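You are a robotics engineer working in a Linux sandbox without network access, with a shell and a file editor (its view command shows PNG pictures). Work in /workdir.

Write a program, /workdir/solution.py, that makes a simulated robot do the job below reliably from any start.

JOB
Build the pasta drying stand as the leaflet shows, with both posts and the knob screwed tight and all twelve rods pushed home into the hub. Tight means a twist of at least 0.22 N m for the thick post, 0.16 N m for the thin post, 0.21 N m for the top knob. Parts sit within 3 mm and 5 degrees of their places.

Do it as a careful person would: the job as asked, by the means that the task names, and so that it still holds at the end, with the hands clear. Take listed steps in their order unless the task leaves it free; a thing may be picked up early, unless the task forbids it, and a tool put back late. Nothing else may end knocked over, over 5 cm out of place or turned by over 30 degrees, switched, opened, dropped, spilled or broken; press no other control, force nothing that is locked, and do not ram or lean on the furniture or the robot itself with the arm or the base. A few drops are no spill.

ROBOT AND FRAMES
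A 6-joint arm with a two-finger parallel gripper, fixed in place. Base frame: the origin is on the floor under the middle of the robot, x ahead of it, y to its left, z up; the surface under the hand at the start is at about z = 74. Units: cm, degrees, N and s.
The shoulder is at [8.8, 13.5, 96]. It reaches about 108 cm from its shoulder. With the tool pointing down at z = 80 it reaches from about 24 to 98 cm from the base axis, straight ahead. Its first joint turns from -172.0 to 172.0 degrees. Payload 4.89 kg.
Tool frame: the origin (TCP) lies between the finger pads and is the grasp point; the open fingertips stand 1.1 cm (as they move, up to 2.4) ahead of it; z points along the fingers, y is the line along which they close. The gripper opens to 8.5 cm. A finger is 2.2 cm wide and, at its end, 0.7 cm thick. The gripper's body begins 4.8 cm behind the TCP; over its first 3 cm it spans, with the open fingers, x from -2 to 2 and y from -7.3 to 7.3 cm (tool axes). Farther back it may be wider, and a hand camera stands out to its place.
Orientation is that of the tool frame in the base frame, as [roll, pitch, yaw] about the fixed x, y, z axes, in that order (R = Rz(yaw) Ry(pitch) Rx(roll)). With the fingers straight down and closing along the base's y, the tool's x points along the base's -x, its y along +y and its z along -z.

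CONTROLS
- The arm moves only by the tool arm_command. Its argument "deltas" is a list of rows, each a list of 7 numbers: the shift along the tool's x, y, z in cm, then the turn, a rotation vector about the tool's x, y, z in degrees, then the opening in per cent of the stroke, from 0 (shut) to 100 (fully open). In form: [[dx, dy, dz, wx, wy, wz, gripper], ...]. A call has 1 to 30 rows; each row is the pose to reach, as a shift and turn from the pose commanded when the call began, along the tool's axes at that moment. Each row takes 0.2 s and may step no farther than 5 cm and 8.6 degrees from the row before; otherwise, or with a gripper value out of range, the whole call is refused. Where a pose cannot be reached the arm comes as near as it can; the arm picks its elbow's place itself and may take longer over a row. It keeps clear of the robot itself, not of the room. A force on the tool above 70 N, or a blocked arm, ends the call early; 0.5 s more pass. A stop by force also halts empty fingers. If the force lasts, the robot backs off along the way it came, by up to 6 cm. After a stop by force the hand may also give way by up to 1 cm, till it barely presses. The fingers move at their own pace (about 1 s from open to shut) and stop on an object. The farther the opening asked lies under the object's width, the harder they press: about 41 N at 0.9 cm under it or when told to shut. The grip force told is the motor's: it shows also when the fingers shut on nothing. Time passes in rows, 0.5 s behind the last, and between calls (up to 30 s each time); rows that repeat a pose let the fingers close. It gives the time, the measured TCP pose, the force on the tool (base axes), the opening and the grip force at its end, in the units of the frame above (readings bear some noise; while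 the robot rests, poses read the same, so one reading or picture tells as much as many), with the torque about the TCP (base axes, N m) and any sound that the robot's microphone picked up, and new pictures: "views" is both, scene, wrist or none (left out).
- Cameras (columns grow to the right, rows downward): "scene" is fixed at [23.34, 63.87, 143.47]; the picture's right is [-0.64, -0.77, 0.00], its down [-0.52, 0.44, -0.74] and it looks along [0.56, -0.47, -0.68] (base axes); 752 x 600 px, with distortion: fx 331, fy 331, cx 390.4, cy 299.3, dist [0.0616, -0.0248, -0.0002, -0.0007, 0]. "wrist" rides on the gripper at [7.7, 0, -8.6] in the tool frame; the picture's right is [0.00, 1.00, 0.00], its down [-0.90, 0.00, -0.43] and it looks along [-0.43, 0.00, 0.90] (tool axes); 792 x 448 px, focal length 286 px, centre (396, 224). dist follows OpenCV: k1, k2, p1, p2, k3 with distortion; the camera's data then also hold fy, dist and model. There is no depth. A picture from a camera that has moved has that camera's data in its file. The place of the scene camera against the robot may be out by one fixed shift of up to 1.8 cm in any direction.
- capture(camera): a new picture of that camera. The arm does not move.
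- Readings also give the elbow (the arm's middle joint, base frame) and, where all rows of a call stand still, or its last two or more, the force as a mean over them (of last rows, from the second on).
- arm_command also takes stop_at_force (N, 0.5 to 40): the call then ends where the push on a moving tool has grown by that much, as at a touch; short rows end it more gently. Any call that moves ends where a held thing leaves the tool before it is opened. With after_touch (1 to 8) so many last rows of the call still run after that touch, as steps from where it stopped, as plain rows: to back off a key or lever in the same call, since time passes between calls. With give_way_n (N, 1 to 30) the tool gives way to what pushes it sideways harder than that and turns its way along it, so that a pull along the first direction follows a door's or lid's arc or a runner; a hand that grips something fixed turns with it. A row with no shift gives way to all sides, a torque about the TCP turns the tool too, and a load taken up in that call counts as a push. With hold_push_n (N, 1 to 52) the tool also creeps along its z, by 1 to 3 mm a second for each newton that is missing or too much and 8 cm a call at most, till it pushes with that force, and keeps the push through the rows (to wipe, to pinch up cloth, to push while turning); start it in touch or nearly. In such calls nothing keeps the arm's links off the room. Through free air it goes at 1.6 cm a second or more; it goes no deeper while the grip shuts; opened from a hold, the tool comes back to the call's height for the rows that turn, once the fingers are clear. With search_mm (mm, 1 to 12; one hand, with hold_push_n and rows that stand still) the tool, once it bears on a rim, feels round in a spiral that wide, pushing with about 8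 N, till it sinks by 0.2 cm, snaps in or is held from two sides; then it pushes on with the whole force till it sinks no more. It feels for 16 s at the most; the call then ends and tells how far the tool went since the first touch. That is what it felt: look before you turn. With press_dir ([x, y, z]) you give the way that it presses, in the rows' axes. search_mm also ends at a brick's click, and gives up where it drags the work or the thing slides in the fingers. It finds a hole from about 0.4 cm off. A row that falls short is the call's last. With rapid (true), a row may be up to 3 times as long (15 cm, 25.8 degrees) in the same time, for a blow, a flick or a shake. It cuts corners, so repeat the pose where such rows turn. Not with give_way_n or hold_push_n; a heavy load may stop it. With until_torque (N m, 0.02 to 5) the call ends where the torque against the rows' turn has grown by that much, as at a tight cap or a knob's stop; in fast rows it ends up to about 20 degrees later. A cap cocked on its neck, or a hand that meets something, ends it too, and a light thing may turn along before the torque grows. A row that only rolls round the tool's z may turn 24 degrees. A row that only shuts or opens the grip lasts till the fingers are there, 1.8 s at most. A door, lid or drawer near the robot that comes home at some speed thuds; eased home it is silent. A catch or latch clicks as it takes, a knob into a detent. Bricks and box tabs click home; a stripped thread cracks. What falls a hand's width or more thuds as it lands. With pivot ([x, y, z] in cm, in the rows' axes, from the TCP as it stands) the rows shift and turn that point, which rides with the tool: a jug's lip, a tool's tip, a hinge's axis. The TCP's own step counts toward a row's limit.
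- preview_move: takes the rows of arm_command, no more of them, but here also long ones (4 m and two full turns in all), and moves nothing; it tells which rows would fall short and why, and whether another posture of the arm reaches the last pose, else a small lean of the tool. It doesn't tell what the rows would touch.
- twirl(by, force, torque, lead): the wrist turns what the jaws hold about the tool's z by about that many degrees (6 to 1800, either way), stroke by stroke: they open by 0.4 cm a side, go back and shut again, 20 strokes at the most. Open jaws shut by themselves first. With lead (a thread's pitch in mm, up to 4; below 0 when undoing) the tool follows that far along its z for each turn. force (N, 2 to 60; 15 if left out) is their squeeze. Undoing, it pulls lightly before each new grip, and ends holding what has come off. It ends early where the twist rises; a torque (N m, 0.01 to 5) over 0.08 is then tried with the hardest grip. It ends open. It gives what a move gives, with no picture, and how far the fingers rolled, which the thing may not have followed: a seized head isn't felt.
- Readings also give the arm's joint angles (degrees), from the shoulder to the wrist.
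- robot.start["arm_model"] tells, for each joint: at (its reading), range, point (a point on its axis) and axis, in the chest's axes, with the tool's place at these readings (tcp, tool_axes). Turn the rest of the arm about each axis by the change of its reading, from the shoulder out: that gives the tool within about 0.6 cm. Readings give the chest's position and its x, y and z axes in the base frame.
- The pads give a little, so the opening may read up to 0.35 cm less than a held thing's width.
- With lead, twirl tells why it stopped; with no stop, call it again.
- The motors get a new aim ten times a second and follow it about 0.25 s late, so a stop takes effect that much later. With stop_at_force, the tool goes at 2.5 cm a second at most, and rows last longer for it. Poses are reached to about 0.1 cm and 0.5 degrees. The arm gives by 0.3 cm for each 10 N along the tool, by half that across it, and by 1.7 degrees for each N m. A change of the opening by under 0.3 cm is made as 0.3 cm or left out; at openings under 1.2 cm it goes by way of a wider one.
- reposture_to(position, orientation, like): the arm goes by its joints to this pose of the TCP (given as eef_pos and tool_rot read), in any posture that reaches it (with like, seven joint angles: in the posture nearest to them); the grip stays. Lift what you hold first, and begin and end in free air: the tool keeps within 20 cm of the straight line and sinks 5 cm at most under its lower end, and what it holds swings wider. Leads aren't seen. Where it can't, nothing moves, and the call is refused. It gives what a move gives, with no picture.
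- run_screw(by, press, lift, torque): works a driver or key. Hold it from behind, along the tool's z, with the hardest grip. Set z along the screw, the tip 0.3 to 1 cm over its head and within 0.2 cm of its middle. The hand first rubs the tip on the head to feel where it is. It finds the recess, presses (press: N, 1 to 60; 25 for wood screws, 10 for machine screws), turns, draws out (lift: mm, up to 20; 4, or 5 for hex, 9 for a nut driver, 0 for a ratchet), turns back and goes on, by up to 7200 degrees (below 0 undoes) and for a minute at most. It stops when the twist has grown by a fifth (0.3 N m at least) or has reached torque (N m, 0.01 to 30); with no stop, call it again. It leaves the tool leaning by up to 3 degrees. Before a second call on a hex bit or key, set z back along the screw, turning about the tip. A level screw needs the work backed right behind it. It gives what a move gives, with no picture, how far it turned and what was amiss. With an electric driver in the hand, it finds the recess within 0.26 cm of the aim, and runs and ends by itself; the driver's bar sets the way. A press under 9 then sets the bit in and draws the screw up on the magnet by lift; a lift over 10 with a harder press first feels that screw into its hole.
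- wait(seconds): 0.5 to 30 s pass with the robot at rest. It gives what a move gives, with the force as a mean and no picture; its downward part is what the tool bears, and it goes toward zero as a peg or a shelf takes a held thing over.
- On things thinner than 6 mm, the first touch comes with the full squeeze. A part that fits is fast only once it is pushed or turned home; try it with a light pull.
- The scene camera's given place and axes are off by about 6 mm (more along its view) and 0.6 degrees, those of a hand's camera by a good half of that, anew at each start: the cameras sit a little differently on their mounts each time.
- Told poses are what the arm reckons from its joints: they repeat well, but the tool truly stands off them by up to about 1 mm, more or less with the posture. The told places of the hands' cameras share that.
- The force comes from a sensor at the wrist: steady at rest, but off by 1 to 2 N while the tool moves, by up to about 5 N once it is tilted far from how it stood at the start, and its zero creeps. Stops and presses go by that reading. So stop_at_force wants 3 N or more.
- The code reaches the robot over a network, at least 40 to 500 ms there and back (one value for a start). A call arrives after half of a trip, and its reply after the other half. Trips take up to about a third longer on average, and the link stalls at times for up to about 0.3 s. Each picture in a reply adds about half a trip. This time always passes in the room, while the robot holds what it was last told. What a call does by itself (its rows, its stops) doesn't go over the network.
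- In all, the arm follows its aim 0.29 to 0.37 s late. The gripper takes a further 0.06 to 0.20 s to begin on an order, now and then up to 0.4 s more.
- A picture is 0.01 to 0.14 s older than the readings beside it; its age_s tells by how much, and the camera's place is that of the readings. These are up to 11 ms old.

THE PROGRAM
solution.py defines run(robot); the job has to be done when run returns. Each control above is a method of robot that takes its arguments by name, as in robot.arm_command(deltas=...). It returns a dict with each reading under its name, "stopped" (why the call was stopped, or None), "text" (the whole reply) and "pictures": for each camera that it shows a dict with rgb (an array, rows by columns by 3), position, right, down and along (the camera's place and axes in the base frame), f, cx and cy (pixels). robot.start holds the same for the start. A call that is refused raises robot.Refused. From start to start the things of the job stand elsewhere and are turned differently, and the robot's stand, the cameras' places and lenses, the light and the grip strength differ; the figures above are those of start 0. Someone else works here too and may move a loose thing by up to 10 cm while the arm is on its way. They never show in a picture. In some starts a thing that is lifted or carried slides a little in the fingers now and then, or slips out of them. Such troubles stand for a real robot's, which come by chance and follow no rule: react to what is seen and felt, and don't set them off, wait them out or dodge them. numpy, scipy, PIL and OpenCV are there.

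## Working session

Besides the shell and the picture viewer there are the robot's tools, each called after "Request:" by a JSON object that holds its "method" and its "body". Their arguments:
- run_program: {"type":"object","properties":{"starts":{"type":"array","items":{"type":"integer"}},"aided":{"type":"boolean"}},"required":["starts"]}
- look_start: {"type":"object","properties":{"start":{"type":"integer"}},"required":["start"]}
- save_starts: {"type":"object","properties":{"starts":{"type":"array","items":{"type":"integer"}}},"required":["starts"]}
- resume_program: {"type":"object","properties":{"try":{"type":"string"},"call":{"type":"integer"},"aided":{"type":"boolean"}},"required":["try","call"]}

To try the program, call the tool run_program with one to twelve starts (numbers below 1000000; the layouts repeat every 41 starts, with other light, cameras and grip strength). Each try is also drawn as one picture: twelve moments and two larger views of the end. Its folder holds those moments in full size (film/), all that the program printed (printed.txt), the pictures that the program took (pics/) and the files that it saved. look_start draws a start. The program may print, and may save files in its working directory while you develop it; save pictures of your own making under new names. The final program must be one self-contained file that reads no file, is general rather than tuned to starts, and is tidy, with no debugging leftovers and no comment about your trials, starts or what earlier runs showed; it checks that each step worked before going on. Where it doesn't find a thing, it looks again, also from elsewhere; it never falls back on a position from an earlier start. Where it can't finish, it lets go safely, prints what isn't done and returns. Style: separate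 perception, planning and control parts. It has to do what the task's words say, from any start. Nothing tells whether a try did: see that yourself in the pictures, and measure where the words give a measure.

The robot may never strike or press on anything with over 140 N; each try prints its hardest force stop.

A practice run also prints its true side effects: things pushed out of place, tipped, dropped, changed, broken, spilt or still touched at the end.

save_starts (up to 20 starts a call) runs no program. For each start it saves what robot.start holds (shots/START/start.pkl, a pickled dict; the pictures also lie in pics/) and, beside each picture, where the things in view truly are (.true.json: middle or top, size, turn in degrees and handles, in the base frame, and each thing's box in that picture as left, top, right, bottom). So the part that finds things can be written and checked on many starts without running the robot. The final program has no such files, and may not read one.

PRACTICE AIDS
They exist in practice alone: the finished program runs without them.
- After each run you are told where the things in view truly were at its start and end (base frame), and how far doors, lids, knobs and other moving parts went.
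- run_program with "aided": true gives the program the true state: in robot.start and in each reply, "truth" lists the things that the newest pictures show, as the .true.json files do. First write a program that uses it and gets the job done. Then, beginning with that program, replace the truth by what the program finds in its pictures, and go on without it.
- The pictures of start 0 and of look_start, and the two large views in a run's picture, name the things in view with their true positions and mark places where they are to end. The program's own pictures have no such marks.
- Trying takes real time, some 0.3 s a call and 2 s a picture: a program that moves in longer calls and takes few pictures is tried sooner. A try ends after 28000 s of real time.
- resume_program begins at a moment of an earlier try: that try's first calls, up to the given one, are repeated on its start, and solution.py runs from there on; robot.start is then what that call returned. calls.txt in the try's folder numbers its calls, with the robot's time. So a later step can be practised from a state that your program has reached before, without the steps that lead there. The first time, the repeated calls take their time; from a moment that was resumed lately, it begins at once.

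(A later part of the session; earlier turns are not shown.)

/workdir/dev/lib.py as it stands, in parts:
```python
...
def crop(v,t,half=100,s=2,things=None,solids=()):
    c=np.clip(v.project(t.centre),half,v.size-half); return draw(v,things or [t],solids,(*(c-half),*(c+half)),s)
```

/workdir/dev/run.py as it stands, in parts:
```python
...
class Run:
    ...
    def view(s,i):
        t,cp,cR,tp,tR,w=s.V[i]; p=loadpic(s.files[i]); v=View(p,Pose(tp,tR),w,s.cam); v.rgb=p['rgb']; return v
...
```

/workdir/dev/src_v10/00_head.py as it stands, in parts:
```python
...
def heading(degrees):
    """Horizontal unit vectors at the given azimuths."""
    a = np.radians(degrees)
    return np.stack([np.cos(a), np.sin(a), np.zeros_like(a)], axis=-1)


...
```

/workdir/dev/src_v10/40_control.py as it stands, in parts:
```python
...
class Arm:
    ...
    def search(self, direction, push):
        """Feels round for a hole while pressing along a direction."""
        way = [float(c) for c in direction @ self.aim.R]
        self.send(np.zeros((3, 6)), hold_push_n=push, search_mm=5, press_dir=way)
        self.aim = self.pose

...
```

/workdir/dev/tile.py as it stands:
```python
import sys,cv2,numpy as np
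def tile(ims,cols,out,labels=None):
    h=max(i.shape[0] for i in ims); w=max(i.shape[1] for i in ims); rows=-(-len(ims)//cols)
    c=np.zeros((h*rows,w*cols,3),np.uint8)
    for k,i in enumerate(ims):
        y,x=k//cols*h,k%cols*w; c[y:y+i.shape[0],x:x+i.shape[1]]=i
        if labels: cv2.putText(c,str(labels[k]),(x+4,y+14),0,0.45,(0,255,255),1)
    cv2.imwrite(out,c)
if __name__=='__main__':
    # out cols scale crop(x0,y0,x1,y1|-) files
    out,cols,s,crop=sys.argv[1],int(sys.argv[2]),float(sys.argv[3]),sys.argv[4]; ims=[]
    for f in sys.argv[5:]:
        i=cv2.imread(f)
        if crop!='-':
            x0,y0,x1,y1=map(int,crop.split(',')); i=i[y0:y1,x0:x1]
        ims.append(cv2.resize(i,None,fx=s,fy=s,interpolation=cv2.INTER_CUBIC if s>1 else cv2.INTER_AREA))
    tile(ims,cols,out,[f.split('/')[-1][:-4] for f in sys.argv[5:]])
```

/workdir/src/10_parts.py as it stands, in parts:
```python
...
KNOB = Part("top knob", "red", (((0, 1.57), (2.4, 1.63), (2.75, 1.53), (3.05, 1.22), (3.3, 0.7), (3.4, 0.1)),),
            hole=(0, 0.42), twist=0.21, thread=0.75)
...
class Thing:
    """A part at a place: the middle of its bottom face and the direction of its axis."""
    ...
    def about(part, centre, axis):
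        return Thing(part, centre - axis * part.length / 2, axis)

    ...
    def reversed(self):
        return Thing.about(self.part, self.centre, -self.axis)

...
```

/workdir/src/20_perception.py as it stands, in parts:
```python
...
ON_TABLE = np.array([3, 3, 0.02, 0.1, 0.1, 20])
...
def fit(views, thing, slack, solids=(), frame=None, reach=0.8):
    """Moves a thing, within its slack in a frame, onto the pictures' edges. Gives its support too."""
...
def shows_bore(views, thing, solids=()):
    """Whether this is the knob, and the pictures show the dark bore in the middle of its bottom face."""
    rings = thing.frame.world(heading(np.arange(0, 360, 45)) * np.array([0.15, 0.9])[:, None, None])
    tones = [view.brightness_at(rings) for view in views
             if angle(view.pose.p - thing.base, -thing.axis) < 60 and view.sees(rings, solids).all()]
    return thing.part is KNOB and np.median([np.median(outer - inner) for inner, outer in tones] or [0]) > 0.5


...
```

Request:
{"method": "run_program", "body": {"starts": [1,2,3,4,5,17,18,19]}}

```text
start 1: the program ran to its end; ended at 524 s after 257 calls; force stops 0; side effects: none; picture: runs/059_start1/film.png
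truly, at the start (base frame, cm): marble foot middle [68.0, -30.7, 76.2], turned 36.0 degrees; flour dish middle [91.5, -8.5, 75.2], turned -148.0 degrees; rod hub middle [48.0, -59.2, 75.8], turned -69.0 degrees; brass collar middle [70.6, -48.0, 74.5], turned 46.0 degrees; drying rod middle [80.2, 9.0, 76.1], turned -50.0 degrees; drying rod middle [77.7, 6.9, 76.1], turned -50.0 degrees; drying rod middle [75.2, 4.9, 76.1], turned -50.0 degrees; drying rod middle [72.8, 2.8, 76.1], turned -50.0 degrees; drying rod middle [70.3, 0.8, 76.1], turned -50.0 degrees; drying rod middle [67.8, -1.2, 76.1], turned -50.0 degrees; drying rod middle [44.3, -38.6, 76.1], turned -70.0 degrees; drying rod middle [41.3, -39.7, 76.1], turned -70.0 degrees; drying rod middle [38.3, -40.8, 76.1], turned -70.0 degrees; drying rod middle [35.3, -41.9, 76.1], turned -70.0 degrees; drying rod middle [32.3, -43.0, 76.1], turned -70.0 degrees; drying rod middle [29.3, -44.1, 76.1], turned -70.0 degrees
truly, at the end (base frame, cm): marble foot middle [68.0, -30.8, 76.2], turned 36.0 degrees; flour dish middle [68.1, -30.8, 77.4], turned -173.0 degrees; rod hub middle [68.1, -30.8, 95.9], turned -45.0 degrees; brass collar middle [68.0, -30.8, 98.2], turned 59.0 degrees; drying rod middle [80.2, 9.0, 76.1], turned -50.0 degrees; drying rod middle [77.7, 6.9, 76.1], turned -50.0 degrees; drying rod middle [75.2, 4.9, 76.1], turned -50.0 degrees; drying rod middle [72.8, 2.8, 76.1], turned -50.0 degrees; drying rod middle [70.3, 0.8, 76.1], turned -50.0 degrees; drying rod middle [67.8, -1.2, 76.1], turned -50.0 degrees; drying rod middle [44.3, -38.6, 76.1], turned -70.0 degrees; drying rod middle [41.3, -39.7, 76.1], turned -70.0 degrees; drying rod middle [38.3, -40.8, 76.1], turned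 -70.0 degrees; drying rod middle [35.3, -41.9, 76.1], turned -70.0 degrees; drying rod middle [32.3, -43.0, 76.1], turned -70.0 degrees; drying rod middle [29.3, -44.1, 76.1], turned -70.0 degrees
The thick post is tight at 0.36 N m.
The thin post is tight at 0.28 N m.
Trying again: the top knob is not between the fingers.
The top knob is tight at 0.29 N m.
Not finished (practice ends). Left to do: 12 rods not home.

start 2: the program ran to its end; ended at 652 s after 304 calls; force stops 0; side effects: none; picture: runs/059_start2/film.png
truly, at the start (base frame, cm): marble foot middle [62.5, -16.2, 76.2], turned -57.0 degrees; flour dish middle [102.1, -8.3, 75.2], turned -69.0 degrees; rod hub middle [44.2, -63.4, 75.8], turned -81.0 degrees; brass collar middle [56.9, -45.8, 74.5], turned 18.0 degrees; drying rod middle [81.6, 15.5, 76.1], turned -20.0 degrees; drying rod middle [80.5, 12.5, 76.1], turned -20.0 degrees; drying rod middle [79.4, 9.5, 76.1], turned -20.0 degrees; drying rod middle [78.3, 6.5, 76.1], turned -20.0 degrees; drying rod middle [77.2, 3.5, 76.1], turned -20.0 degrees; drying rod middle [76.1, 0.5, 76.1], turned -20.0 degrees; drying rod middle [35.6, -42.2, 76.1], turned -74.0 degrees; drying rod middle [32.5, -43.1, 76.1], turned -74.0 degrees; drying rod middle [29.5, -43.9, 76.1], turned -74.0 degrees; drying rod middle [26.4, -44.8, 76.1], turned -74.0 degrees; drying rod middle [23.3, -45.7, 76.1], turned -74.0 degrees; drying rod middle [20.3, -46.6, 76.1], turned -74.0 degrees
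truly, at the end (base frame, cm): marble foot middle [62.5, -16.2, 76.2], turned -57.0 degrees; flour dish middle [62.5, -16.2, 77.4], turned -85.0 degrees; rod hub middle [62.4, -16.2, 95.9], turned -42.0 degrees; brass collar middle [62.4, -16.3, 98.2], turned 48.0 degrees; drying rod middle [81.6, 15.5, 76.1], turned -20.0 degrees; drying rod middle [80.5, 12.5, 76.1], turned -20.0 degrees; drying rod middle [79.4, 9.5, 76.1], turned -20.0 degrees; drying rod middle [78.3, 6.5, 76.1], turned -20.0 degrees; drying rod middle [77.2, 3.5, 76.1], turned -20.0 degrees; drying rod middle [76.1, 0.5, 76.1], turned -20.0 degrees; drying rod middle [35.6, -42.2, 76.1], turned -74.0 degrees; drying rod middle [32.5, -43.1, 76.1], turned -74.0 degrees; drying rod middle [29.5, -43.9, 76.1], turned -74.0 degrees; drying rod middle [26.4, -44.8, 76.1], turned -74.0 degrees; drying rod middle [23.3, -45.7, 76.1], turned -74.0 degrees; drying rod middle [20.3, -46.6, 76.1], turned -74.0 degrees
The thick post is tight at 0.38 N m.
The thin post is tight at 0.22 N m.
practice: knob left at [44.03,-62.67,75.63] [-0.5,-0.87,0.]
Trying again: the top knob cannot reach its place as it is held.
Trying again: a move was stopped: stopped in row 30: the held thing left the tool; the commanded pose is now the measured one.
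Trying again: a move was stopped: stopped in row 4: the held thing left the tool; the commanded pose is now the measured one.
Trying again: the top knob did not go over the stud.
Trying again: a move was stopped: stopped in row 23: the held thing left the tool; the commanded pose is now the measured one.
Trying again: the top knob did not go over the stud.
Not finished (a step failed again and again). Left to do: top knob not on, 12 rods not home.

start 3: the program ran to its end; ended at 830 s after 353 calls; force stops 0; side effects: none; picture: runs/059_start3/film.png
truly, at the start (base frame, cm): marble foot middle [65.4, -27.6, 76.2], turned -17.0 degrees; flour dish middle [99.2, -13.5, 75.2], turned -124.0 degrees; rod hub middle [45.3, -60.4, 75.8], turned -15.0 degrees; brass collar middle [57.7, -12.4, 74.5], turned 131.0 degrees; drying rod middle [90.5, 16.0, 76.1], turned -40.0 degrees; drying rod middle [88.4, 13.5, 76.1], turned -40.0 degrees; drying rod middle [86.4, 11.1, 76.1], turned -40.0 degrees; drying rod middle [84.3, 8.6, 76.1], turned -40.0 degrees; drying rod middle [82.3, 6.1, 76.1], turned -40.0 degrees; drying rod middle [80.3, 3.7, 76.1], turned -40.0 degrees; drying rod middle [46.9, -38.8, 76.1], turned -69.0 degrees; drying rod middle [43.9, -40.0, 76.1], turned -69.0 degrees; drying rod middle [40.9, -41.1, 76.1], turned -69.0 degrees; drying rod middle [37.9, -42.2, 76.1], turned -69.0 degrees; drying rod middle [34.9, -43.4, 76.1], turned -69.0 degrees; drying rod middle [31.9, -44.5, 76.1], turned -69.0 degrees
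truly, at the end (base frame, cm): marble foot middle [65.4, -27.6, 76.2], turned -17.0 degrees; flour dish middle [65.4, -27.6, 77.4], turned -149.0 degrees; rod hub middle [65.4, -27.6, 95.9], turned 15.0 degrees; brass collar middle [65.3, -27.6, 98.2], turned 117.0 degrees; drying rod middle [90.5, 16.0, 76.1], turned -40.0 degrees; drying rod middle [88.4, 13.5, 76.1], turned -40.0 degrees; drying rod middle [86.4, 11.1, 76.1], turned -40.0 degrees; drying rod middle [84.3, 8.6, 76.1], turned -40.0 degrees; drying rod middle [82.3, 6.1, 76.1], turned -40.0 degrees; drying rod middle [80.3, 3.7, 76.1], turned -40.0 degrees; drying rod middle [46.9, -38.8, 76.1], turned -69.0 degrees; drying rod middle [43.9, -40.0, 76.1], turned -69.0 degrees; drying rod middle [40.9, -41.1, 76.1], turned -69.0 degrees; drying rod middle [37.9, -42.2, 76.1], turned -69.0 degrees; drying rod middle [34.9, -43.4, 76.1], turned -69.0 degrees; drying rod middle [31.9, -44.5, 76.1], turned -69.0 degrees
The thick post is tight at 0.41 N m.
The thin post is tight at 0.30 N m.
practice: knob left at [65.11,-5.02,75.63] [1.,0.,0.]
practice: knob left at [47.11,-61.52,75.7] [-0.,-0.,-1.]
practice: seen at [47.18,-61.47,75.68] [-0.,0.,-1.]
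Trying again: the top knob did not go over the stud.
Trying again: the top knob did not go over the stud.
Trying again: the top knob did not go over the stud.
Trying again: the top knob did not go over the stud.
Trying again: the top knob did not go over the stud.
Trying again: the top knob did not go over the stud.
Not finished (a step failed again and again). Left to do: top knob not on, 12 rods not home.

start 4: the program ran to its end; ended at 612 s after 295 calls; force stops 0; side effects: none; picture: runs/059_start4/film.png
truly, at the start (base frame, cm): marble foot middle [63.4, -42.9, 76.2], turned -74.0 degrees; flour dish middle [92.9, -23.6, 75.2], turned -135.0 degrees; rod hub middle [41.8, -69.3, 75.8], turned -75.0 degrees; brass collar middle [104.4, -16.4, 74.5], turned -53.0 degrees; drying rod middle [83.5, -7.5, 76.1], turned -52.0 degrees; drying rod middle [80.9, -9.5, 76.1], turned -52.0 degrees; drying rod middle [78.4, -11.5, 76.1], turned -52.0 degrees; drying rod middle [75.9, -13.4, 76.1], turned -52.0 degrees; drying rod middle [73.4, -15.4, 76.1], turned -52.0 degrees; drying rod middle [70.8, -17.4, 76.1], turned -52.0 degrees; drying rod middle [41.9, -48.1, 76.1], turned -55.0 degrees; drying rod middle [39.3, -49.9, 76.1], turned -55.0 degrees; drying rod middle [36.7, -51.8, 76.1], turned -55.0 degrees; drying rod middle [34.1, -53.6, 76.1], turned -55.0 degrees; drying rod middle [31.5, -55.5, 76.1], turned -55.0 degrees; drying rod middle [28.9, -57.3, 76.1], turned -55.0 degrees
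truly, at the end (base frame, cm): marble foot middle [63.4, -42.9, 76.2], turned -73.0 degrees; flour dish middle [63.5, -42.9, 77.4], turned -159.0 degrees; rod hub middle [63.4, -42.8, 95.9], turned -51.0 degrees; brass collar middle [63.4, -42.8, 98.2], turned -85.0 degrees; drying rod middle [83.5, -7.5, 76.1], turned -52.0 degrees; drying rod middle [80.9, -9.5, 76.1], turned -52.0 degrees; drying rod middle [78.4, -11.5, 76.1], turned -52.0 degrees; drying rod middle [75.9, -13.4, 76.1], turned -52.0 degrees; drying rod middle [73.4, -15.4, 76.1], turned -52.0 degrees; drying rod middle [70.8, -17.4, 76.1], turned -52.0 degrees; drying rod middle [41.9, -48.1, 76.1], turned -55.0 degrees; drying rod middle [39.3, -49.9, 76.1], turned -55.0 degrees; drying rod middle [36.7, -51.8, 76.1], turned -55.0 degrees; drying rod middle [34.1, -53.6, 76.1], turned -55.0 degrees; drying rod middle [31.5, -55.5, 76.1], turned -55.0 degrees; drying rod middle [28.9, -57.3, 76.1], turned -55.0 degrees
The thick post is tight at 0.37 N m.
The thin post is tight at 0.29 N m.
practice: knob left at [57.5,-22.2,75.63] [-0.87,-0.5,0.]
Trying again: the top knob cannot reach its place as it is held.
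The top knob is tight at 0.30 N m.
Not finished (practice ends). Left to do: 12 rods not home.

start 5: the program ran to its end; ended at 907 s after 389 calls; force stops 0; side effects: none; picture: runs/059_start5/film.png
truly, at the start (base frame, cm): marble foot middle [54.6, -35.4, 76.2], turned 77.0 degrees; flour dish middle [95.1, -23.3, 75.2], turned -143.0 degrees; rod hub middle [38.7, -73.7, 75.8], turned 86.0 degrees; brass collar middle [71.7, -20.9, 74.5], turned 81.0 degrees; drying rod middle [70.6, 1.4, 76.1], turned -29.0 degrees; drying rod middle [69.0, -1.5, 76.1], turned -29.0 degrees; drying rod middle [67.5, -4.3, 76.1], turned -29.0 degrees; drying rod middle [66.0, -7.1, 76.1], turned -29.0 degrees; drying rod middle [64.4, -9.9, 76.1], turned -29.0 degrees; drying rod middle [62.9, -12.7, 76.1], turned -29.0 degrees; drying rod middle [31.9, -39.0, 76.1], turned -27.0 degrees; drying rod middle [30.4, -41.8, 76.1], turned -27.0 degrees; drying rod middle [28.9, -44.6, 76.1], turned -27.0 degrees; drying rod middle [27.5, -47.5, 76.1], turned -27.0 degrees; drying rod middle [26.0, -50.3, 76.1], turned -27.0 degrees; drying rod middle [24.6, -53.2, 76.1], turned -27.0 degrees
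truly, at the end (base frame, cm): marble foot middle [54.6, -35.4, 76.2], turned 77.0 degrees; flour dish middle [54.6, -35.4, 77.4], turned -177.0 degrees; rod hub middle [54.6, -35.4, 95.9], turned 107.0 degrees; brass collar middle [54.6, -35.4, 98.2], turned 96.0 degrees; drying rod middle [70.6, 1.4, 76.1], turned -29.0 degrees; drying rod middle [69.0, -1.5, 76.1], turned -29.0 degrees; drying rod middle [67.5, -4.3, 76.1], turned -29.0 degrees; drying rod middle [66.0, -7.1, 76.1], turned -29.0 degrees; drying rod middle [64.4, -9.9, 76.1], turned -29.0 degrees; drying rod middle [62.9, -12.7, 76.1], turned -29.0 degrees; drying rod middle [31.9, -39.0, 76.1], turned -27.0 degrees; drying rod middle [30.4, -41.8, 76.1], turned -27.0 degrees; drying rod middle [28.9, -44.6, 76.1], turned -27.0 degrees; drying rod middle [27.5, -47.5, 76.1], turned -27.0 degrees; drying rod middle [26.0, -50.3, 76.1], turned -27.0 degrees; drying rod middle [24.6, -53.2, 76.1], turned -27.0 degrees
Trying again: a move was stopped: stopped in row 7: the held thing left the tool; the commanded pose is now the measured one.
The thick post is tight at 0.38 N m.
The thin post is tight at 0.29 N m.
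practice: knob left at [46.44,-59.25,75.63] [-0.,-1.,0.]
practice: knob left at [41.44,-68.25,75.7] [-0.,-0.,-1.]
practice: seen at [41.4,-68.24,75.69] [-0.,0.,-1.]
Trying again: the top knob did not go over the stud.
Trying again: the top knob did not go over the stud.
Trying again: the top knob did not go over the stud.
Trying again: the top knob did not go over the stud.
Trying again: the top knob did not go over the stud.
Trying again: a move was stopped: stopped in row 5: the held thing left the tool; the commanded pose is now the measured one.
Not finished (a step failed again and again). Left to do: top knob not on, 12 rods not home.

start 17: the program ran to its end; ended at 926 s after 405 calls; force stops 0; side effects: none; picture: runs/059_start17/film.png
truly, at the start (base frame, cm): marble foot middle [64.7, -20.7, 76.2], turned -152.0 degrees; flour dish middle [84.9, -6.7, 75.2], turned -141.0 degrees; rod hub middle [55.0, -53.3, 75.8], turned 135.0 degrees; brass collar middle [68.6, -0.1, 74.5], turned -39.0 degrees; drying rod middle [78.7, 23.7, 76.1], turned -38.0 degrees; drying rod middle [76.7, 21.2, 76.1], turned -38.0 degrees; drying rod middle [74.7, 18.7, 76.1], turned -38.0 degrees; drying rod middle [72.8, 16.2, 76.1], turned -38.0 degrees; drying rod middle [70.8, 13.7, 76.1], turned -38.0 degrees; drying rod middle [68.8, 11.1, 76.1], turned -38.0 degrees; drying rod middle [32.1, -25.1, 76.1], turned -19.0 degrees; drying rod middle [31.1, -28.1, 76.1], turned -19.0 degrees; drying rod middle [30.1, -31.1, 76.1], turned -19.0 degrees; drying rod middle [29.0, -34.2, 76.1], turned -19.0 degrees; drying rod middle [28.0, -37.2, 76.1], turned -19.0 degrees; drying rod middle [27.0, -40.2, 76.1], turned -19.0 degrees
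truly, at the end (base frame, cm): marble foot middle [64.7, -20.6, 76.2], turned -151.0 degrees; flour dish middle [64.7, -20.7, 77.4], turned -154.0 degrees; rod hub middle [64.8, -20.7, 95.9], turned 165.0 degrees; brass collar middle [64.7, -20.7, 98.2], turned -59.0 degrees; drying rod middle [78.7, 23.7, 76.1], turned -38.0 degrees; drying rod middle [76.7, 21.2, 76.1], turned -38.0 degrees; drying rod middle [74.7, 18.7, 76.1], turned -38.0 degrees; drying rod middle [72.8, 16.2, 76.1], turned -38.0 degrees; drying rod middle [70.8, 13.7, 76.1], turned -38.0 degrees; drying rod middle [68.8, 11.1, 76.1], turned -38.0 degrees; drying rod middle [32.1, -25.1, 76.1], turned -19.0 degrees; drying rod middle [31.1, -28.1, 76.1], turned -19.0 degrees; drying rod middle [30.1, -31.1, 76.1], turned -19.0 degrees; drying rod middle [29.0, -34.2, 76.1], turned -19.0 degrees; drying rod middle [28.0, -37.2, 76.1], turned -19.0 degrees; drying rod middle [27.0, -40.2, 76.1], turned -19.0 degrees
Trying again: a move was stopped: stopped in row 3: the held thing left the tool; the commanded pose is now the measured one.
The thick post is tight at 0.40 N m.
The thin post is tight at 0.27 N m.
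practice: knob left at [28.37,-58.35,75.63] [-0.87,0.5,0.]
practice: knob left at [83.87,-5.85,75.7] [0.,0.,-1.]
practice: seen at [83.89,-5.79,75.68] [-0.,0.,-1.]
Trying again: a move was stopped: stopped in row 3: the held thing left the tool; the commanded pose is now the measured one.
Trying again: the top knob did not go over the stud.
Trying again: the top knob did not go over the stud.
Trying again: the top knob did not go over the stud.
Trying again: the top knob did not go over the stud.
Trying again: the top knob did not go over the stud.
Not finished (a step failed again and again). Left to do: top knob not on, 12 rods not home.

start 18: the program ran to its end; ended at 572 s after 274 calls; force stops 0; side effects: none; picture: runs/059_start18/film.png
truly, at the start (base frame, cm): marble foot middle [65.9, -38.8, 76.2], turned -27.0 degrees; flour dish middle [91.0, -20.6, 75.2], turned -138.0 degrees; rod hub middle [53.3, -75.2, 75.8], turned 131.0 degrees; brass collar middle [72.2, -22.0, 74.5], turned -46.0 degrees; drying rod middle [80.3, 1.1, 76.1], turned -40.0 degrees; drying rod middle [78.2, -1.3, 76.1], turned -40.0 degrees; drying rod middle [76.1, -3.8, 76.1], turned -40.0 degrees; drying rod middle [74.1, -6.2, 76.1], turned -40.0 degrees; drying rod middle [72.0, -8.7, 76.1], turned -40.0 degrees; drying rod middle [70.0, -11.1, 76.1], turned -40.0 degrees; drying rod middle [40.4, -37.0, 76.1], turned -54.0 degrees; drying rod middle [37.9, -38.9, 76.1], turned -54.0 degrees; drying rod middle [35.3, -40.8, 76.1], turned -54.0 degrees; drying rod middle [32.7, -42.7, 76.1], turned -54.0 degrees; drying rod middle [30.1, -44.5, 76.1], turned -54.0 degrees; drying rod middle [27.5, -46.4, 76.1], turned -54.0 degrees
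truly, at the end (base frame, cm): marble foot middle [65.9, -38.8, 76.2], turned -27.0 degrees; flour dish middle [65.8, -38.8, 77.4], turned -160.0 degrees; rod hub middle [66.0, -38.8, 95.9], turned 152.0 degrees; brass collar middle [65.9, -38.8, 98.2], turned -61.0 degrees; drying rod middle [80.3, 1.1, 76.1], turned -40.0 degrees; drying rod middle [78.2, -1.3, 76.1], turned -40.0 degrees; drying rod middle [76.1, -3.8, 76.1], turned -40.0 degrees; drying rod middle [74.1, -6.2, 76.1], turned -40.0 degrees; drying rod middle [72.0, -8.7, 76.1], turned -40.0 degrees; drying rod middle [70.0, -11.1, 76.1], turned -40.0 degrees; drying rod middle [40.4, -37.0, 76.1], turned -54.0 degrees; drying rod middle [37.9, -38.9, 76.1], turned -54.0 degrees; drying rod middle [35.3, -40.8, 76.1], turned -54.0 degrees; drying rod middle [32.7, -42.7, 76.1], turned -54.0 degrees; drying rod middle [30.1, -44.5, 76.1], turned -54.0 degrees; drying rod middle [27.5, -46.4, 76.1], turned -54.0 degrees
The thick post is tight at 0.35 N m.
The thin post is tight at 0.33 N m.
practice: knob left at [35.17,-74.48,75.63] [-0.87,-0.5,0.]
Trying again: the top knob cannot reach its place as it is held.
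The top knob is tight at 0.31 N m.
Not finished (practice ends). Left to do: 12 rods not home.

start 19: the program ran to its end; ended at 827 s after 377 calls; force stops 0; side effects: none; picture: runs/059_start19/film.png
truly, at the start (base frame, cm): marble foot middle [57.2, -25.8, 76.2], turned 47.0 degrees; flour dish middle [91.7, -18.6, 75.2], turned -124.0 degrees; rod hub middle [43.9, -70.0, 75.8], turned -113.0 degrees; brass collar middle [79.5, -43.9, 74.5], turned -91.0 degrees; drying rod middle [75.9, 4.6, 76.1], turned -27.0 degrees; drying rod middle [74.5, 1.8, 76.1], turned -27.0 degrees; drying rod middle [73.0, -1.1, 76.1], turned -27.0 degrees; drying rod middle [71.5, -3.9, 76.1], turned -27.0 degrees; drying rod middle [70.0, -6.8, 76.1], turned -27.0 degrees; drying rod middle [68.6, -9.6, 76.1], turned -27.0 degrees; drying rod middle [34.4, -41.9, 76.1], turned -32.0 degrees; drying rod middle [32.7, -44.6, 76.1], turned -32.0 degrees; drying rod middle [31.0, -47.3, 76.1], turned -32.0 degrees; drying rod middle [29.3, -50.1, 76.1], turned -32.0 degrees; drying rod middle [27.6, -52.8, 76.1], turned -32.0 degrees; drying rod middle [25.9, -55.5, 76.1], turned -32.0 degrees
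truly, at the end (base frame, cm): marble foot middle [57.2, -25.8, 76.2], turned 47.0 degrees; flour dish middle [57.2, -25.9, 77.4], turned -137.0 degrees; rod hub middle [57.1, -25.9, 95.9], turned -83.0 degrees; brass collar middle [57.2, -25.8, 98.2], turned -99.0 degrees; drying rod middle [75.9, 4.6, 76.1], turned -27.0 degrees; drying rod middle [74.5, 1.8, 76.1], turned -27.0 degrees; drying rod middle [73.0, -1.1, 76.1], turned -27.0 degrees; drying rod middle [71.5, -3.9, 76.1], turned -27.0 degrees; drying rod middle [70.0, -6.8, 76.1], turned -27.0 degrees; drying rod middle [68.6, -9.6, 76.1], turned -27.0 degrees; drying rod middle [34.4, -41.9, 76.1], turned -32.0 degrees; drying rod middle [32.7, -44.6, 76.1], turned -32.0 degrees; drying rod middle [31.0, -47.3, 76.1], turned -32.0 degrees; drying rod middle [29.3, -50.1, 76.1], turned -32.0 degrees; drying rod middle [27.6, -52.8, 76.1], turned -32.0 degrees; drying rod middle [25.9, -55.5, 76.1], turned -32.0 degrees
The thick post is tight at 0.39 N m.
The thin post is tight at 0.31 N m.
practice: knob left at [42.51,-71.12,75.63] [-0.5,0.87,0.]
practice: knob left at [49.51,-61.12,75.81] [0.5,-0.29,-0.82]
practice: seen at [49.53,-61.16,75.84] [0.52,-0.27,-0.81]
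Trying again: the top knob did not go over the stud.
Trying again: the top knob did not go over the stud.
Trying again: a move was stopped: stopped in row 23: the held thing left the tool; the commanded pose is now the measured one.
The top knob is tight at 0.29 N m.
Not finished (practice ends). Left to do: 12 rods not home.
```

```bash
cd /workdir; ls runs/059_start3; awk '/>> seek top knob/{f=1} f' runs/059_start3/log.txt | grep -v '^  fit fit_fallen\|^ look\|travel\|fit fit_held' | cut -c1-190 | head -60; cat dev/t_plan.out
```

```text
calls.txt
film
film.png
log.txt
pics
printed.txt
scene.pkl
solution.py
views.pkl
>> seek top knob 
 c165 t440 go/grip 2 [45.04,-58.34,101.51] e [-0.01,0.07,0.] er [0.,-0.2,0.1] q7 -11 F [-0.7,0.,0.] Tz -0.01 w 8.52 0.1  
  fit right_way_round top knob [47.17,-61.48,75.69] d [0.,-0.,-0.] ang 0.0 sup 0.96
  fit right_way_round top knob [47.17,-61.58,75.7] d [0.01,-0.1,0.] ang 0.0 sup 0.62
  fit right_way_round top knob [47.18,-61.47,75.68] d [0.,-0.,-0.01] ang 0.0 sup 0.96
  fit right_way_round top knob [47.22,-61.54,75.7] d [0.04,-0.07,0.01] ang 0.0 sup 0.64
>> put_on top knob
>> shift top knob
>> take top knob top knob
  fit fit_loose top knob [47.24,-61.43,75.68] d [0.06,0.05,-0.] ang 0.0 sup 1.00
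  loose resight top knob [47.24,-61.43,75.68] d [0.06,0.05,-0.] ang 0.0 sup 1.00 agr 1.00
  fit right_way_round top knob [47.24,-61.43,75.68] d [-0.,-0.,-0.] ang 0.0 sup 1.00
  fit right_way_round top knob [46.77,-62.26,75.68] d [-0.47,-0.84,0.] ang 0.0 sup 0.64
  fit fit_loose top knob [48.14,-61.7,75.69] d [1.37,0.56,0.] ang 0.0 sup 0.70
  loose resight top knob [48.14,-61.7,75.69] d [1.37,0.56,0.] ang 0.0 sup 0.70 agr 0.67
  fit right_way_round top knob [48.13,-61.7,75.69] d [-0.,0.,0.] ang 0.0 sup 0.70
  fit right_way_round top knob [47.18,-61.5,75.68] d [-0.96,0.2,-0.] ang 0.0 sup 1.00
  fit fit_loose top knob [47.99,-61.72,75.69] d [-0.14,-0.02,0.] ang 0.0 sup 0.72
  loose resight top knob [47.99,-61.72,75.69] d [-0.14,-0.02,0.] ang 0.0 sup 0.72 agr 0.69
  fit right_way_round top knob [47.99,-61.72,75.7] d [-0.,0.,0.] ang 0.0 sup 0.72
  fit right_way_round top knob [47.1,-61.49,75.69] d [-0.89,0.23,-0.] ang 0.0 sup 1.00
 c175 t504 take/feel 17 [47.23,-61.55,76.64] e [0.03,-0.05,-0.01] er [-0.1,-0.1,0.2] q7 -56 F [-2.1,0.,0.7] Tz 0.1 w 4.92 0.1  
  fit fit_loose top knob [48.23,-61.89,75.7] d [0.24,-0.18,-0.] ang 0.0 sup 0.76
  loose take top knob [48.23,-61.89,75.7] d [0.24,-0.18,-0.] ang 0.0 sup 0.76 agr 0.74
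 c176 t506 take/grip 2 [47.23,-61.55,76.63] e [0.03,-0.05,-0.02] er [-0.,-0.1,0.3] q7 -56 F [-2.4,0.3,0.9] Tz 0.09 w 3.28 23.6  
  fit take top knob [48.24,-61.92,75.69] d [0.01,-0.03,-0.] ang 0.0 sup 0.73
 c179 t518 set_down/feel 15 [65.53,-4.17,76.37] e [0.,0.,0.] er [0.,0.,0.] q7 -49 F [-2.,0.6,5.7] Tz 0.24 w 3.28 24.6 stopped in row 15: the force on the tool changed 
 c180 t520 release/grip 2 [65.53,-4.17,76.38] e [0.,0.,0.01] er [0.,0.,0.] q7 -49 F [-2.3,0.2,5.2] Tz 0.25 w 4.92 0.0  
>> take top knob 
 c183 t524 go/grip 2 [69.11,1.92,82.94] e [-0.01,-0.01,0.01] er [-0.1,0.,-0.1] q7 -48 F [-1.6,1.,4.6] Tz 0.17 w 4.92 0.1  
  fit fit_loose top knob [64.78,-4.52,75.63] d [-0.32,0.51,-0.] ang 5.9 sup 0.84
  fit fit_loose top knob [64.78,-4.51,75.63] d [-0.93,-0.53,-0.] ang 5.7 sup 0.84
  fit fit_loose top knob [64.11,-5.44,75.63] d [-0.39,0.63,-0.] ang 5.1 sup 0.39
  loose resight top knob [64.78,-4.52,75.63] d [-0.32,0.51,-0.] ang 5.9 sup 0.84 agr 0.86
 c185 t530 take/feel 18 [65.76,-3.24,76.56] e [-0.,-0.08,0.01] er [-0.3,0.,0.] q7 -47 F [-0.7,2.,4.4] Tz 0.18 w 4.92 0.0  
  fit fit_loose top knob [64.69,-4.72,75.63] d [-0.09,-0.2,-0.] ang 0.3 sup 0.62
  fit fit_loose top knob [65.41,-3.71,75.63] d [-0.07,-0.17,-0.] ang 0.0 sup 0.51
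  fit fit_loose top knob [64.69,-4.72,75.63] d [0.61,0.77,-0.] ang 0.3 sup 0.61
  loose take top knob [64.69,-4.72,75.63] d [-0.09,-0.2,-0.] ang 0.3 sup 0.62 agr 0.52
 c186 t532 take/grip 2 [65.76,-3.23,76.57] e [-0.,-0.07,0.02] er [-0.3,0.,0.] q7 -47 F [-0.7,1.4,4.8] Tz 0.14 w 2.96 23.8  
  fit take top knob [64.59,-4.66,75.63] d [-0.1,0.06,0.] ang 1.8 sup 0.62
>> check_load 
  load [1.84,0.05,3.17] [-0.71,0.03,-0.71] agr 0.57 0.47 slid 0.00
 c190 t543 put_on/feel 7 [64.47,-27.82,104.23] e [0.,0.,0.] er [0.,0.,0.] q7 -50 F [-2.5,-0.8,0.8] Tz 0.12 w 2.96 23.5 stopped in row 5: the force on the tool changed  
 c191 t560 put_on/search 3 [65.01,-27.6,104.17] e [0.54,0.22,-0.06] er [-0.1,-0.1,-0.] q7 -49 F [-4.,1.,4.8] Tz 0.11 w 2.96 24.1  ['the tool went since the first touch: [0.55, 0.2, -0.03]']
!! put_on the top knob did not go over the stud
>> recover
>> put_back
 c194 t570 set_down/feel 16 [39.91,-66.3,76.55] e [0.,0.,0.] er [0.,0.,0.] q7 -51 F [-0.6,1.7,4.7] Tz 0.21 w 2.96 23.9 stopped in row 16: the force on the tool changed 
 c195 t572 release/grip 2 [39.91,-66.3,76.55] e [0.,0.,0.] er [0.,0.,0.] q7 -51 F [-0.5,1.9,3.7] Tz 0.22 w 5.08 0.0  
>> put_on top knob
>> take top knob 
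  fit fit_loose top knob [38.22,-66.27,75.63] d [0.11,-0.25,-0.] ang 1.5 sup 0.84
  fit fit_loose top knob [39.31,-66.3,75.63] d [0.,-0.28,-0.] ang 1.7 sup 0.47
  fit fit_loose top knob [37.54,-66.25,75.63] d [0.64,-0.23,-0.] ang 1.9 sup 0.44
  loose resight top knob [38.22,-66.27,75.63] d [0.11,-0.25,-0.] ang 1.5 sup 0.84 agr 0.81
 c199 t581 take/feel 18 [39.76,-66.38,76.67] e [0.01,-0.07,0.03] er [-0.2,0.,0.] q7 -56 F [0.3,1.4,3.7] Tz 0.16 w 5.08 0.0  
  fit fit_loose top knob [37.97,-66.26,75.63] d [-0.25,0.01,-0.] ang 0.3 sup 0.69
  fit fit_loose top knob [39.31,-66.3,75.63] d [-0.11,0.,-0.] ang 0.1 sup 0.52
  fit fit_loose top knob [37.47,-66.25,75.63] d [0.45,-0.01,-0.] ang 0.7 sup 0.41
0: 40/50 40/50 40/50 56s
1: 17/60 18/40 50/40 35s
2: 40/50 18/40 18/40 116s
3: 30/60 15/40 40/50 143s
4: 18/40 40/50 NONE(r67 f21 t35 up=1) 52s
5: 18/40 40/50 40/50 69s
6: 40/50 40/50 40/50 57s
7: 17/60 40/50 40/50 49s
8: NONE(r98 f47 t35 up=0) NONE(r41 f12 t35 up=1) 40/50 39s
9: 40/50 15/40 18/40 50s
10: 40/50 15/40 18/40 27s
11: 40/50 15/40 40/50 41s
12: 18/40 40/50 NONE(r91 f17 t0 up=0) 46s
13: 5/60 30/60 40/50 34s
14: 40/50 18/40 18/40 53s
15: 15/40 30/60 18/40 48s
16: 40/50 40/50 NONE(r78 f11 t0 up=0) 74s
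17: NONE(r99 f39 t0 up=0) 18/40 40/50 87s
18: 18/40 40/50 NONE(r87 f17 t35 up=1) 81s
19: 9/60 40/50 40/50 67s
20: 40/50 40/50 5/50 74s
21: NONE(r99 f57 t35 up=1) 40/50 18/40 54s
22: 50/40 50/40 NONE(r91 f20 t35 up=1) 36s
23: 15/40 40/50 15/40 45s
```

```bash
cd /workdir; cat > dev/last.py <<'EOF'
import glob,cv2,sys
sys.path.insert(0,'/workdir/dev')
from tile import tile
d,a,b=sys.argv[1],int(sys.argv[2]),int(sys.argv[3])
fs=sorted(glob.glob(d+'/pics/*_wrist.png'))[1:]; print(len(fs)); idx=list(range(len(fs)))[a:b or None]
tile([cv2.resize(cv2.imread(fs[i])[40:420,196:596],(280,266),interpolation=cv2.INTER_AREA) for i in idx],7,'/workdir/dev/out.png',[str(i) for i in idx])
EOF
python3 dev/last.py runs/059_start3 52 80
```

```text
84
```

View /workdir/dev/out.png

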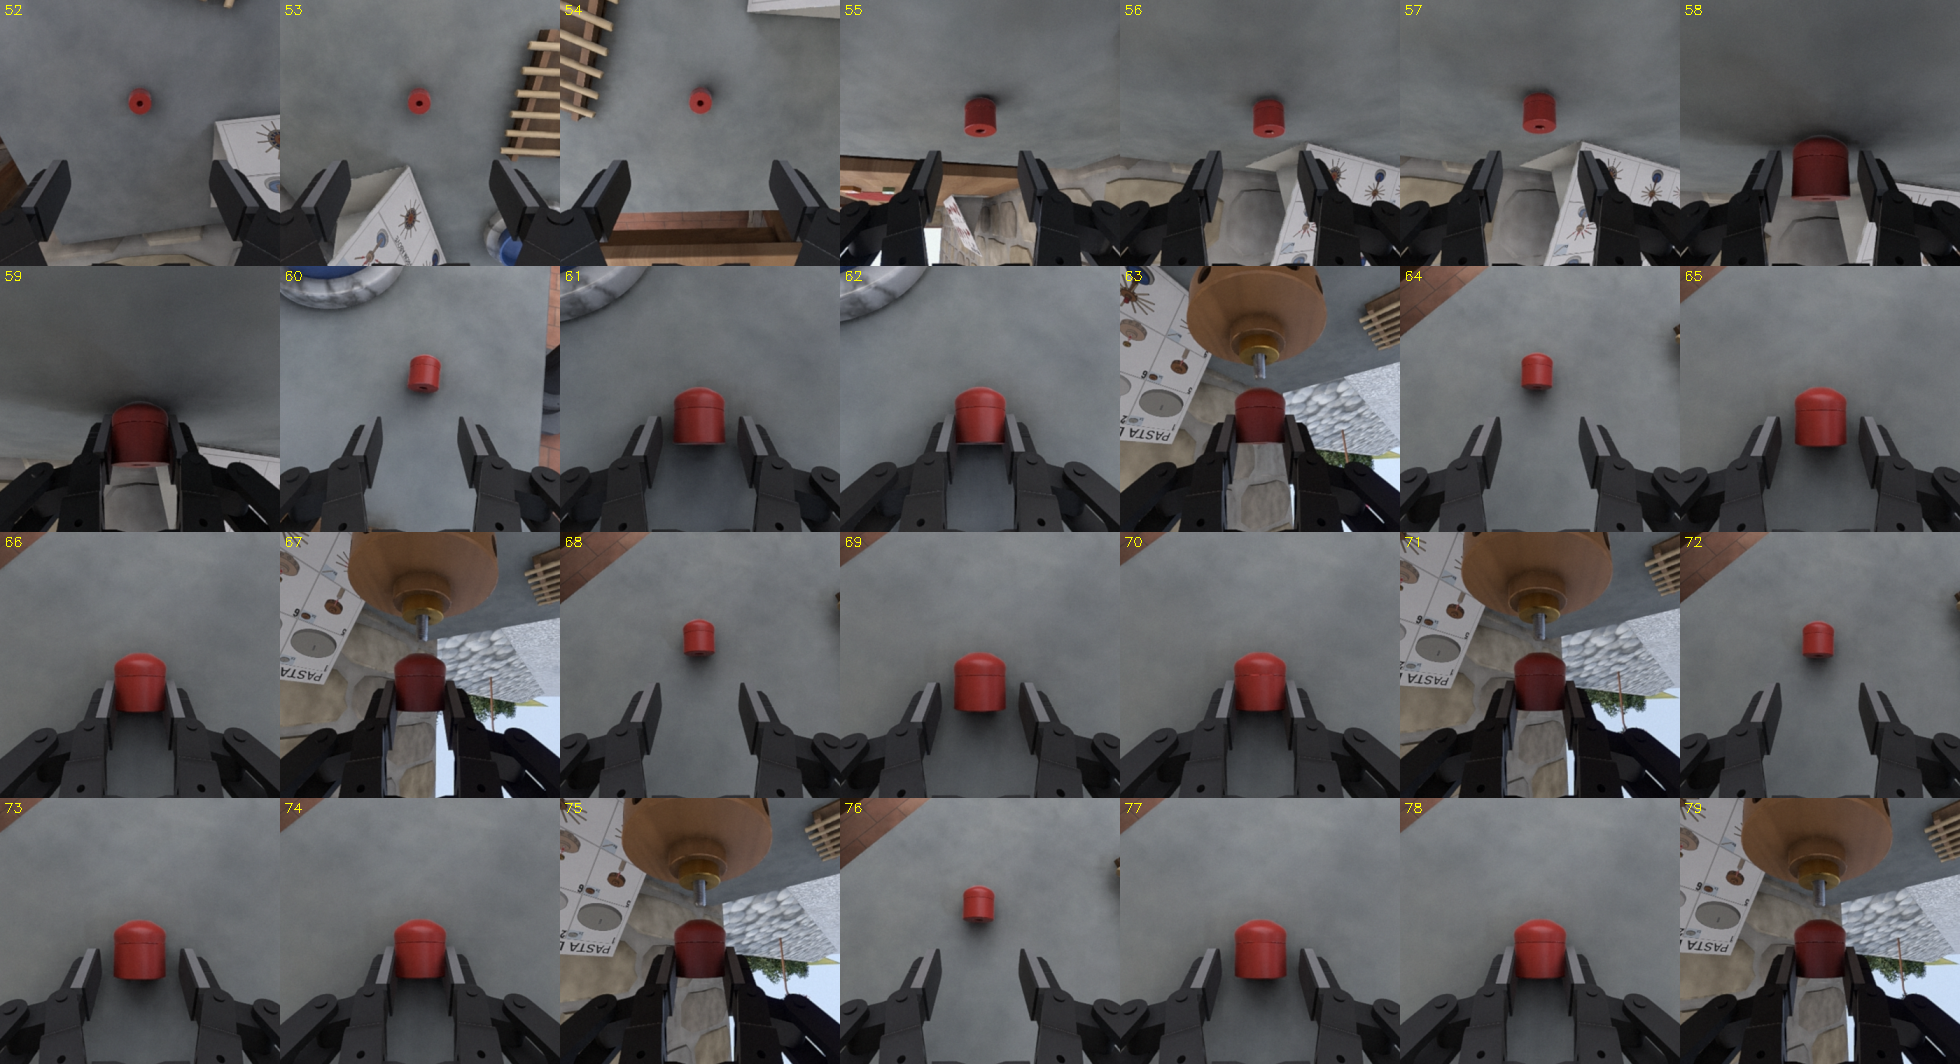

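```bash
cd /workdir/dev; cat run.py; cat > t_way.py <<'EOF'
from run import *
import re
from multiprocessing import Pool
def job(d):
    out=[]
    try: r=Run(d)
    except Exception: return out
    look=None
    for l in open(d+'/log.txt'):
        if l.startswith(' look'): look=int(l.split()[1])
        m=re.match(r'  loose (resight|take) top knob \[(.*?)\].*sup (\S+)',l)
        if m and float(m[3])>0.45:
            c=np.array(eval(m[2]))
            if abs(c[2]-75.63)>0.015: continue
            v=r.view(look); fs=[fit([v],Thing.about(KNOB,c,heading(np.array(a))),ON_TABLE) for a in np.arange(0,360,30.)]
            t=max(fs,key=lambda f:f[1])[0]
            (a,sa),(b,sb)=[fit([v],x,ON_TABLE,reach=0.5) for x in (t,t.reversed())]
            out.append((m[1],d[-12:],look,sa,sb,bool(shows_bore([v],a)),bool(shows_bore([v],b)),crop(v,a,45,2)))
    return out
if __name__=='__main__':
    ds=[d for d in sorted(glob.glob('/workdir/runs/0[2-5]*')) if os.path.exists(d+'/views.pkl') and re.search(r'resight top knob \[[^\]]*,75.63\]',open(d+'/log.txt').read())]
    R=[x for o in Pool(2).map(job,ds,1) for x in o]; print(len(ds),len(R))
    for k in('resight','take'): print(k,np.sort([round(x[3]-x[4],2) for x in R if x[0]==k]))
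    R=sorted([x for x in R if x[0]=='resight'],key=lambda x:x[3]-x[4])[:30]
    tile([x[-1] for x in R],10,'out.png',['%.2f %.2f %d%d'%x[3:7] for x in R])
EOF
timeout 500 python3 t_way.py
```

```text
from lib import *
class Run:
    def __init__(s,d):
        s.d=d if d.startswith('/') else '/workdir/'+d; s.sc=pickle.load(open(s.d+'/scene.pkl','rb')); s.V=pickle.load(open(s.d+'/views.pkl','rb'))
        s.files=sorted(glob.glob(s.d+'/pics/*_wrist.png'),key=lambda f:int(os.path.basename(f).split('_')[0]))[1:]
        s.cam=Camera(); s.cam.error=s.sc['error']; s.cam.tint=s.sc['tint']
    def view(s,i):
        t,cp,cR,tp,tR,w=s.V[i]; p=loadpic(s.files[i]); v=View(p,Pose(tp,tR),w,s.cam); v.rgb=p['rgb']; return v
    def scene(s):
        sc=Scene(); sc.table=Pose(*s.sc['table']); sc.fixed=[Solid(Pose(p,R),h,r) for p,R,h,r in s.sc['fixed']]; sc.foot=s.sc['foot']
        if not sc.fixed[1].round: sc.fixed.insert(1,BODY[1])
        P={p.name:p for p in (*STACK,ROD)}
        for n,b,a in s.sc['loose']: sc.add(Thing(P[n],b,a))
        return scmultiprocessing.pool.RemoteTraceback: 
"""
Traceback (most recent call last):
  File "/workdir/dev/t_way.py", line 15, in job
    v=r.view(look); fs=[fit([v],Thing.about(KNOB,c,heading(np.array(a))),ON_TABLE) for a in np.arange(0,360,30.)]
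  File "/workdir/dev/run.py", line 8, in view
    t,cp,cR,tp,tR,w=s.V[i]; p=loadpic(s.files[i]); v=View(p,Pose(tp,tR),w,s.cam); v.rgb=p['rgb']; return v
                                      ~~~~~~~^^^
IndexError: list index out of range
"""

The above exception was the direct cause of the following exception:

Traceback (most recent call last):
  File "/workdir/dev/t_way.py", line 22, in <module>
    R=[x for o in Pool(2).map(job,ds,1) for x in o]; print(len(ds),len(R))
                  ~~~~~~~~~~~^^^^^^^^^^
IndexError: list index out of range
```

```bash
cd /workdir/dev; sed -i 's/    look=None/    look=None\n    if len(r.files)!=len(r.V): return out/' t_way.py; timeout 500 python3 t_way.py
```

```text
19 63
resight [0.   0.02 0.11 0.12 0.14 0.14 0.14 0.14 0.14 0.14 0.15 0.16 0.16 0.16 0.16 0.16 0.16 0.17 0.18 0.18 0.18 0.18 0.19 0.21 0.23 0.23 0.23 0.23 0.25 0.28 0.31
 0.35]
take [0.   0.04 0.05 0.05 0.05 0.06 0.09 0.13 0.15 0.19 0.2  0.25 0.3  0.34 0.34 0.35 0.35 0.36 0.37 0.37 0.37 0.37 0.38 0.38 0.38 0.38 0.39 0.39 0.4  0.4  0.4 ]
```

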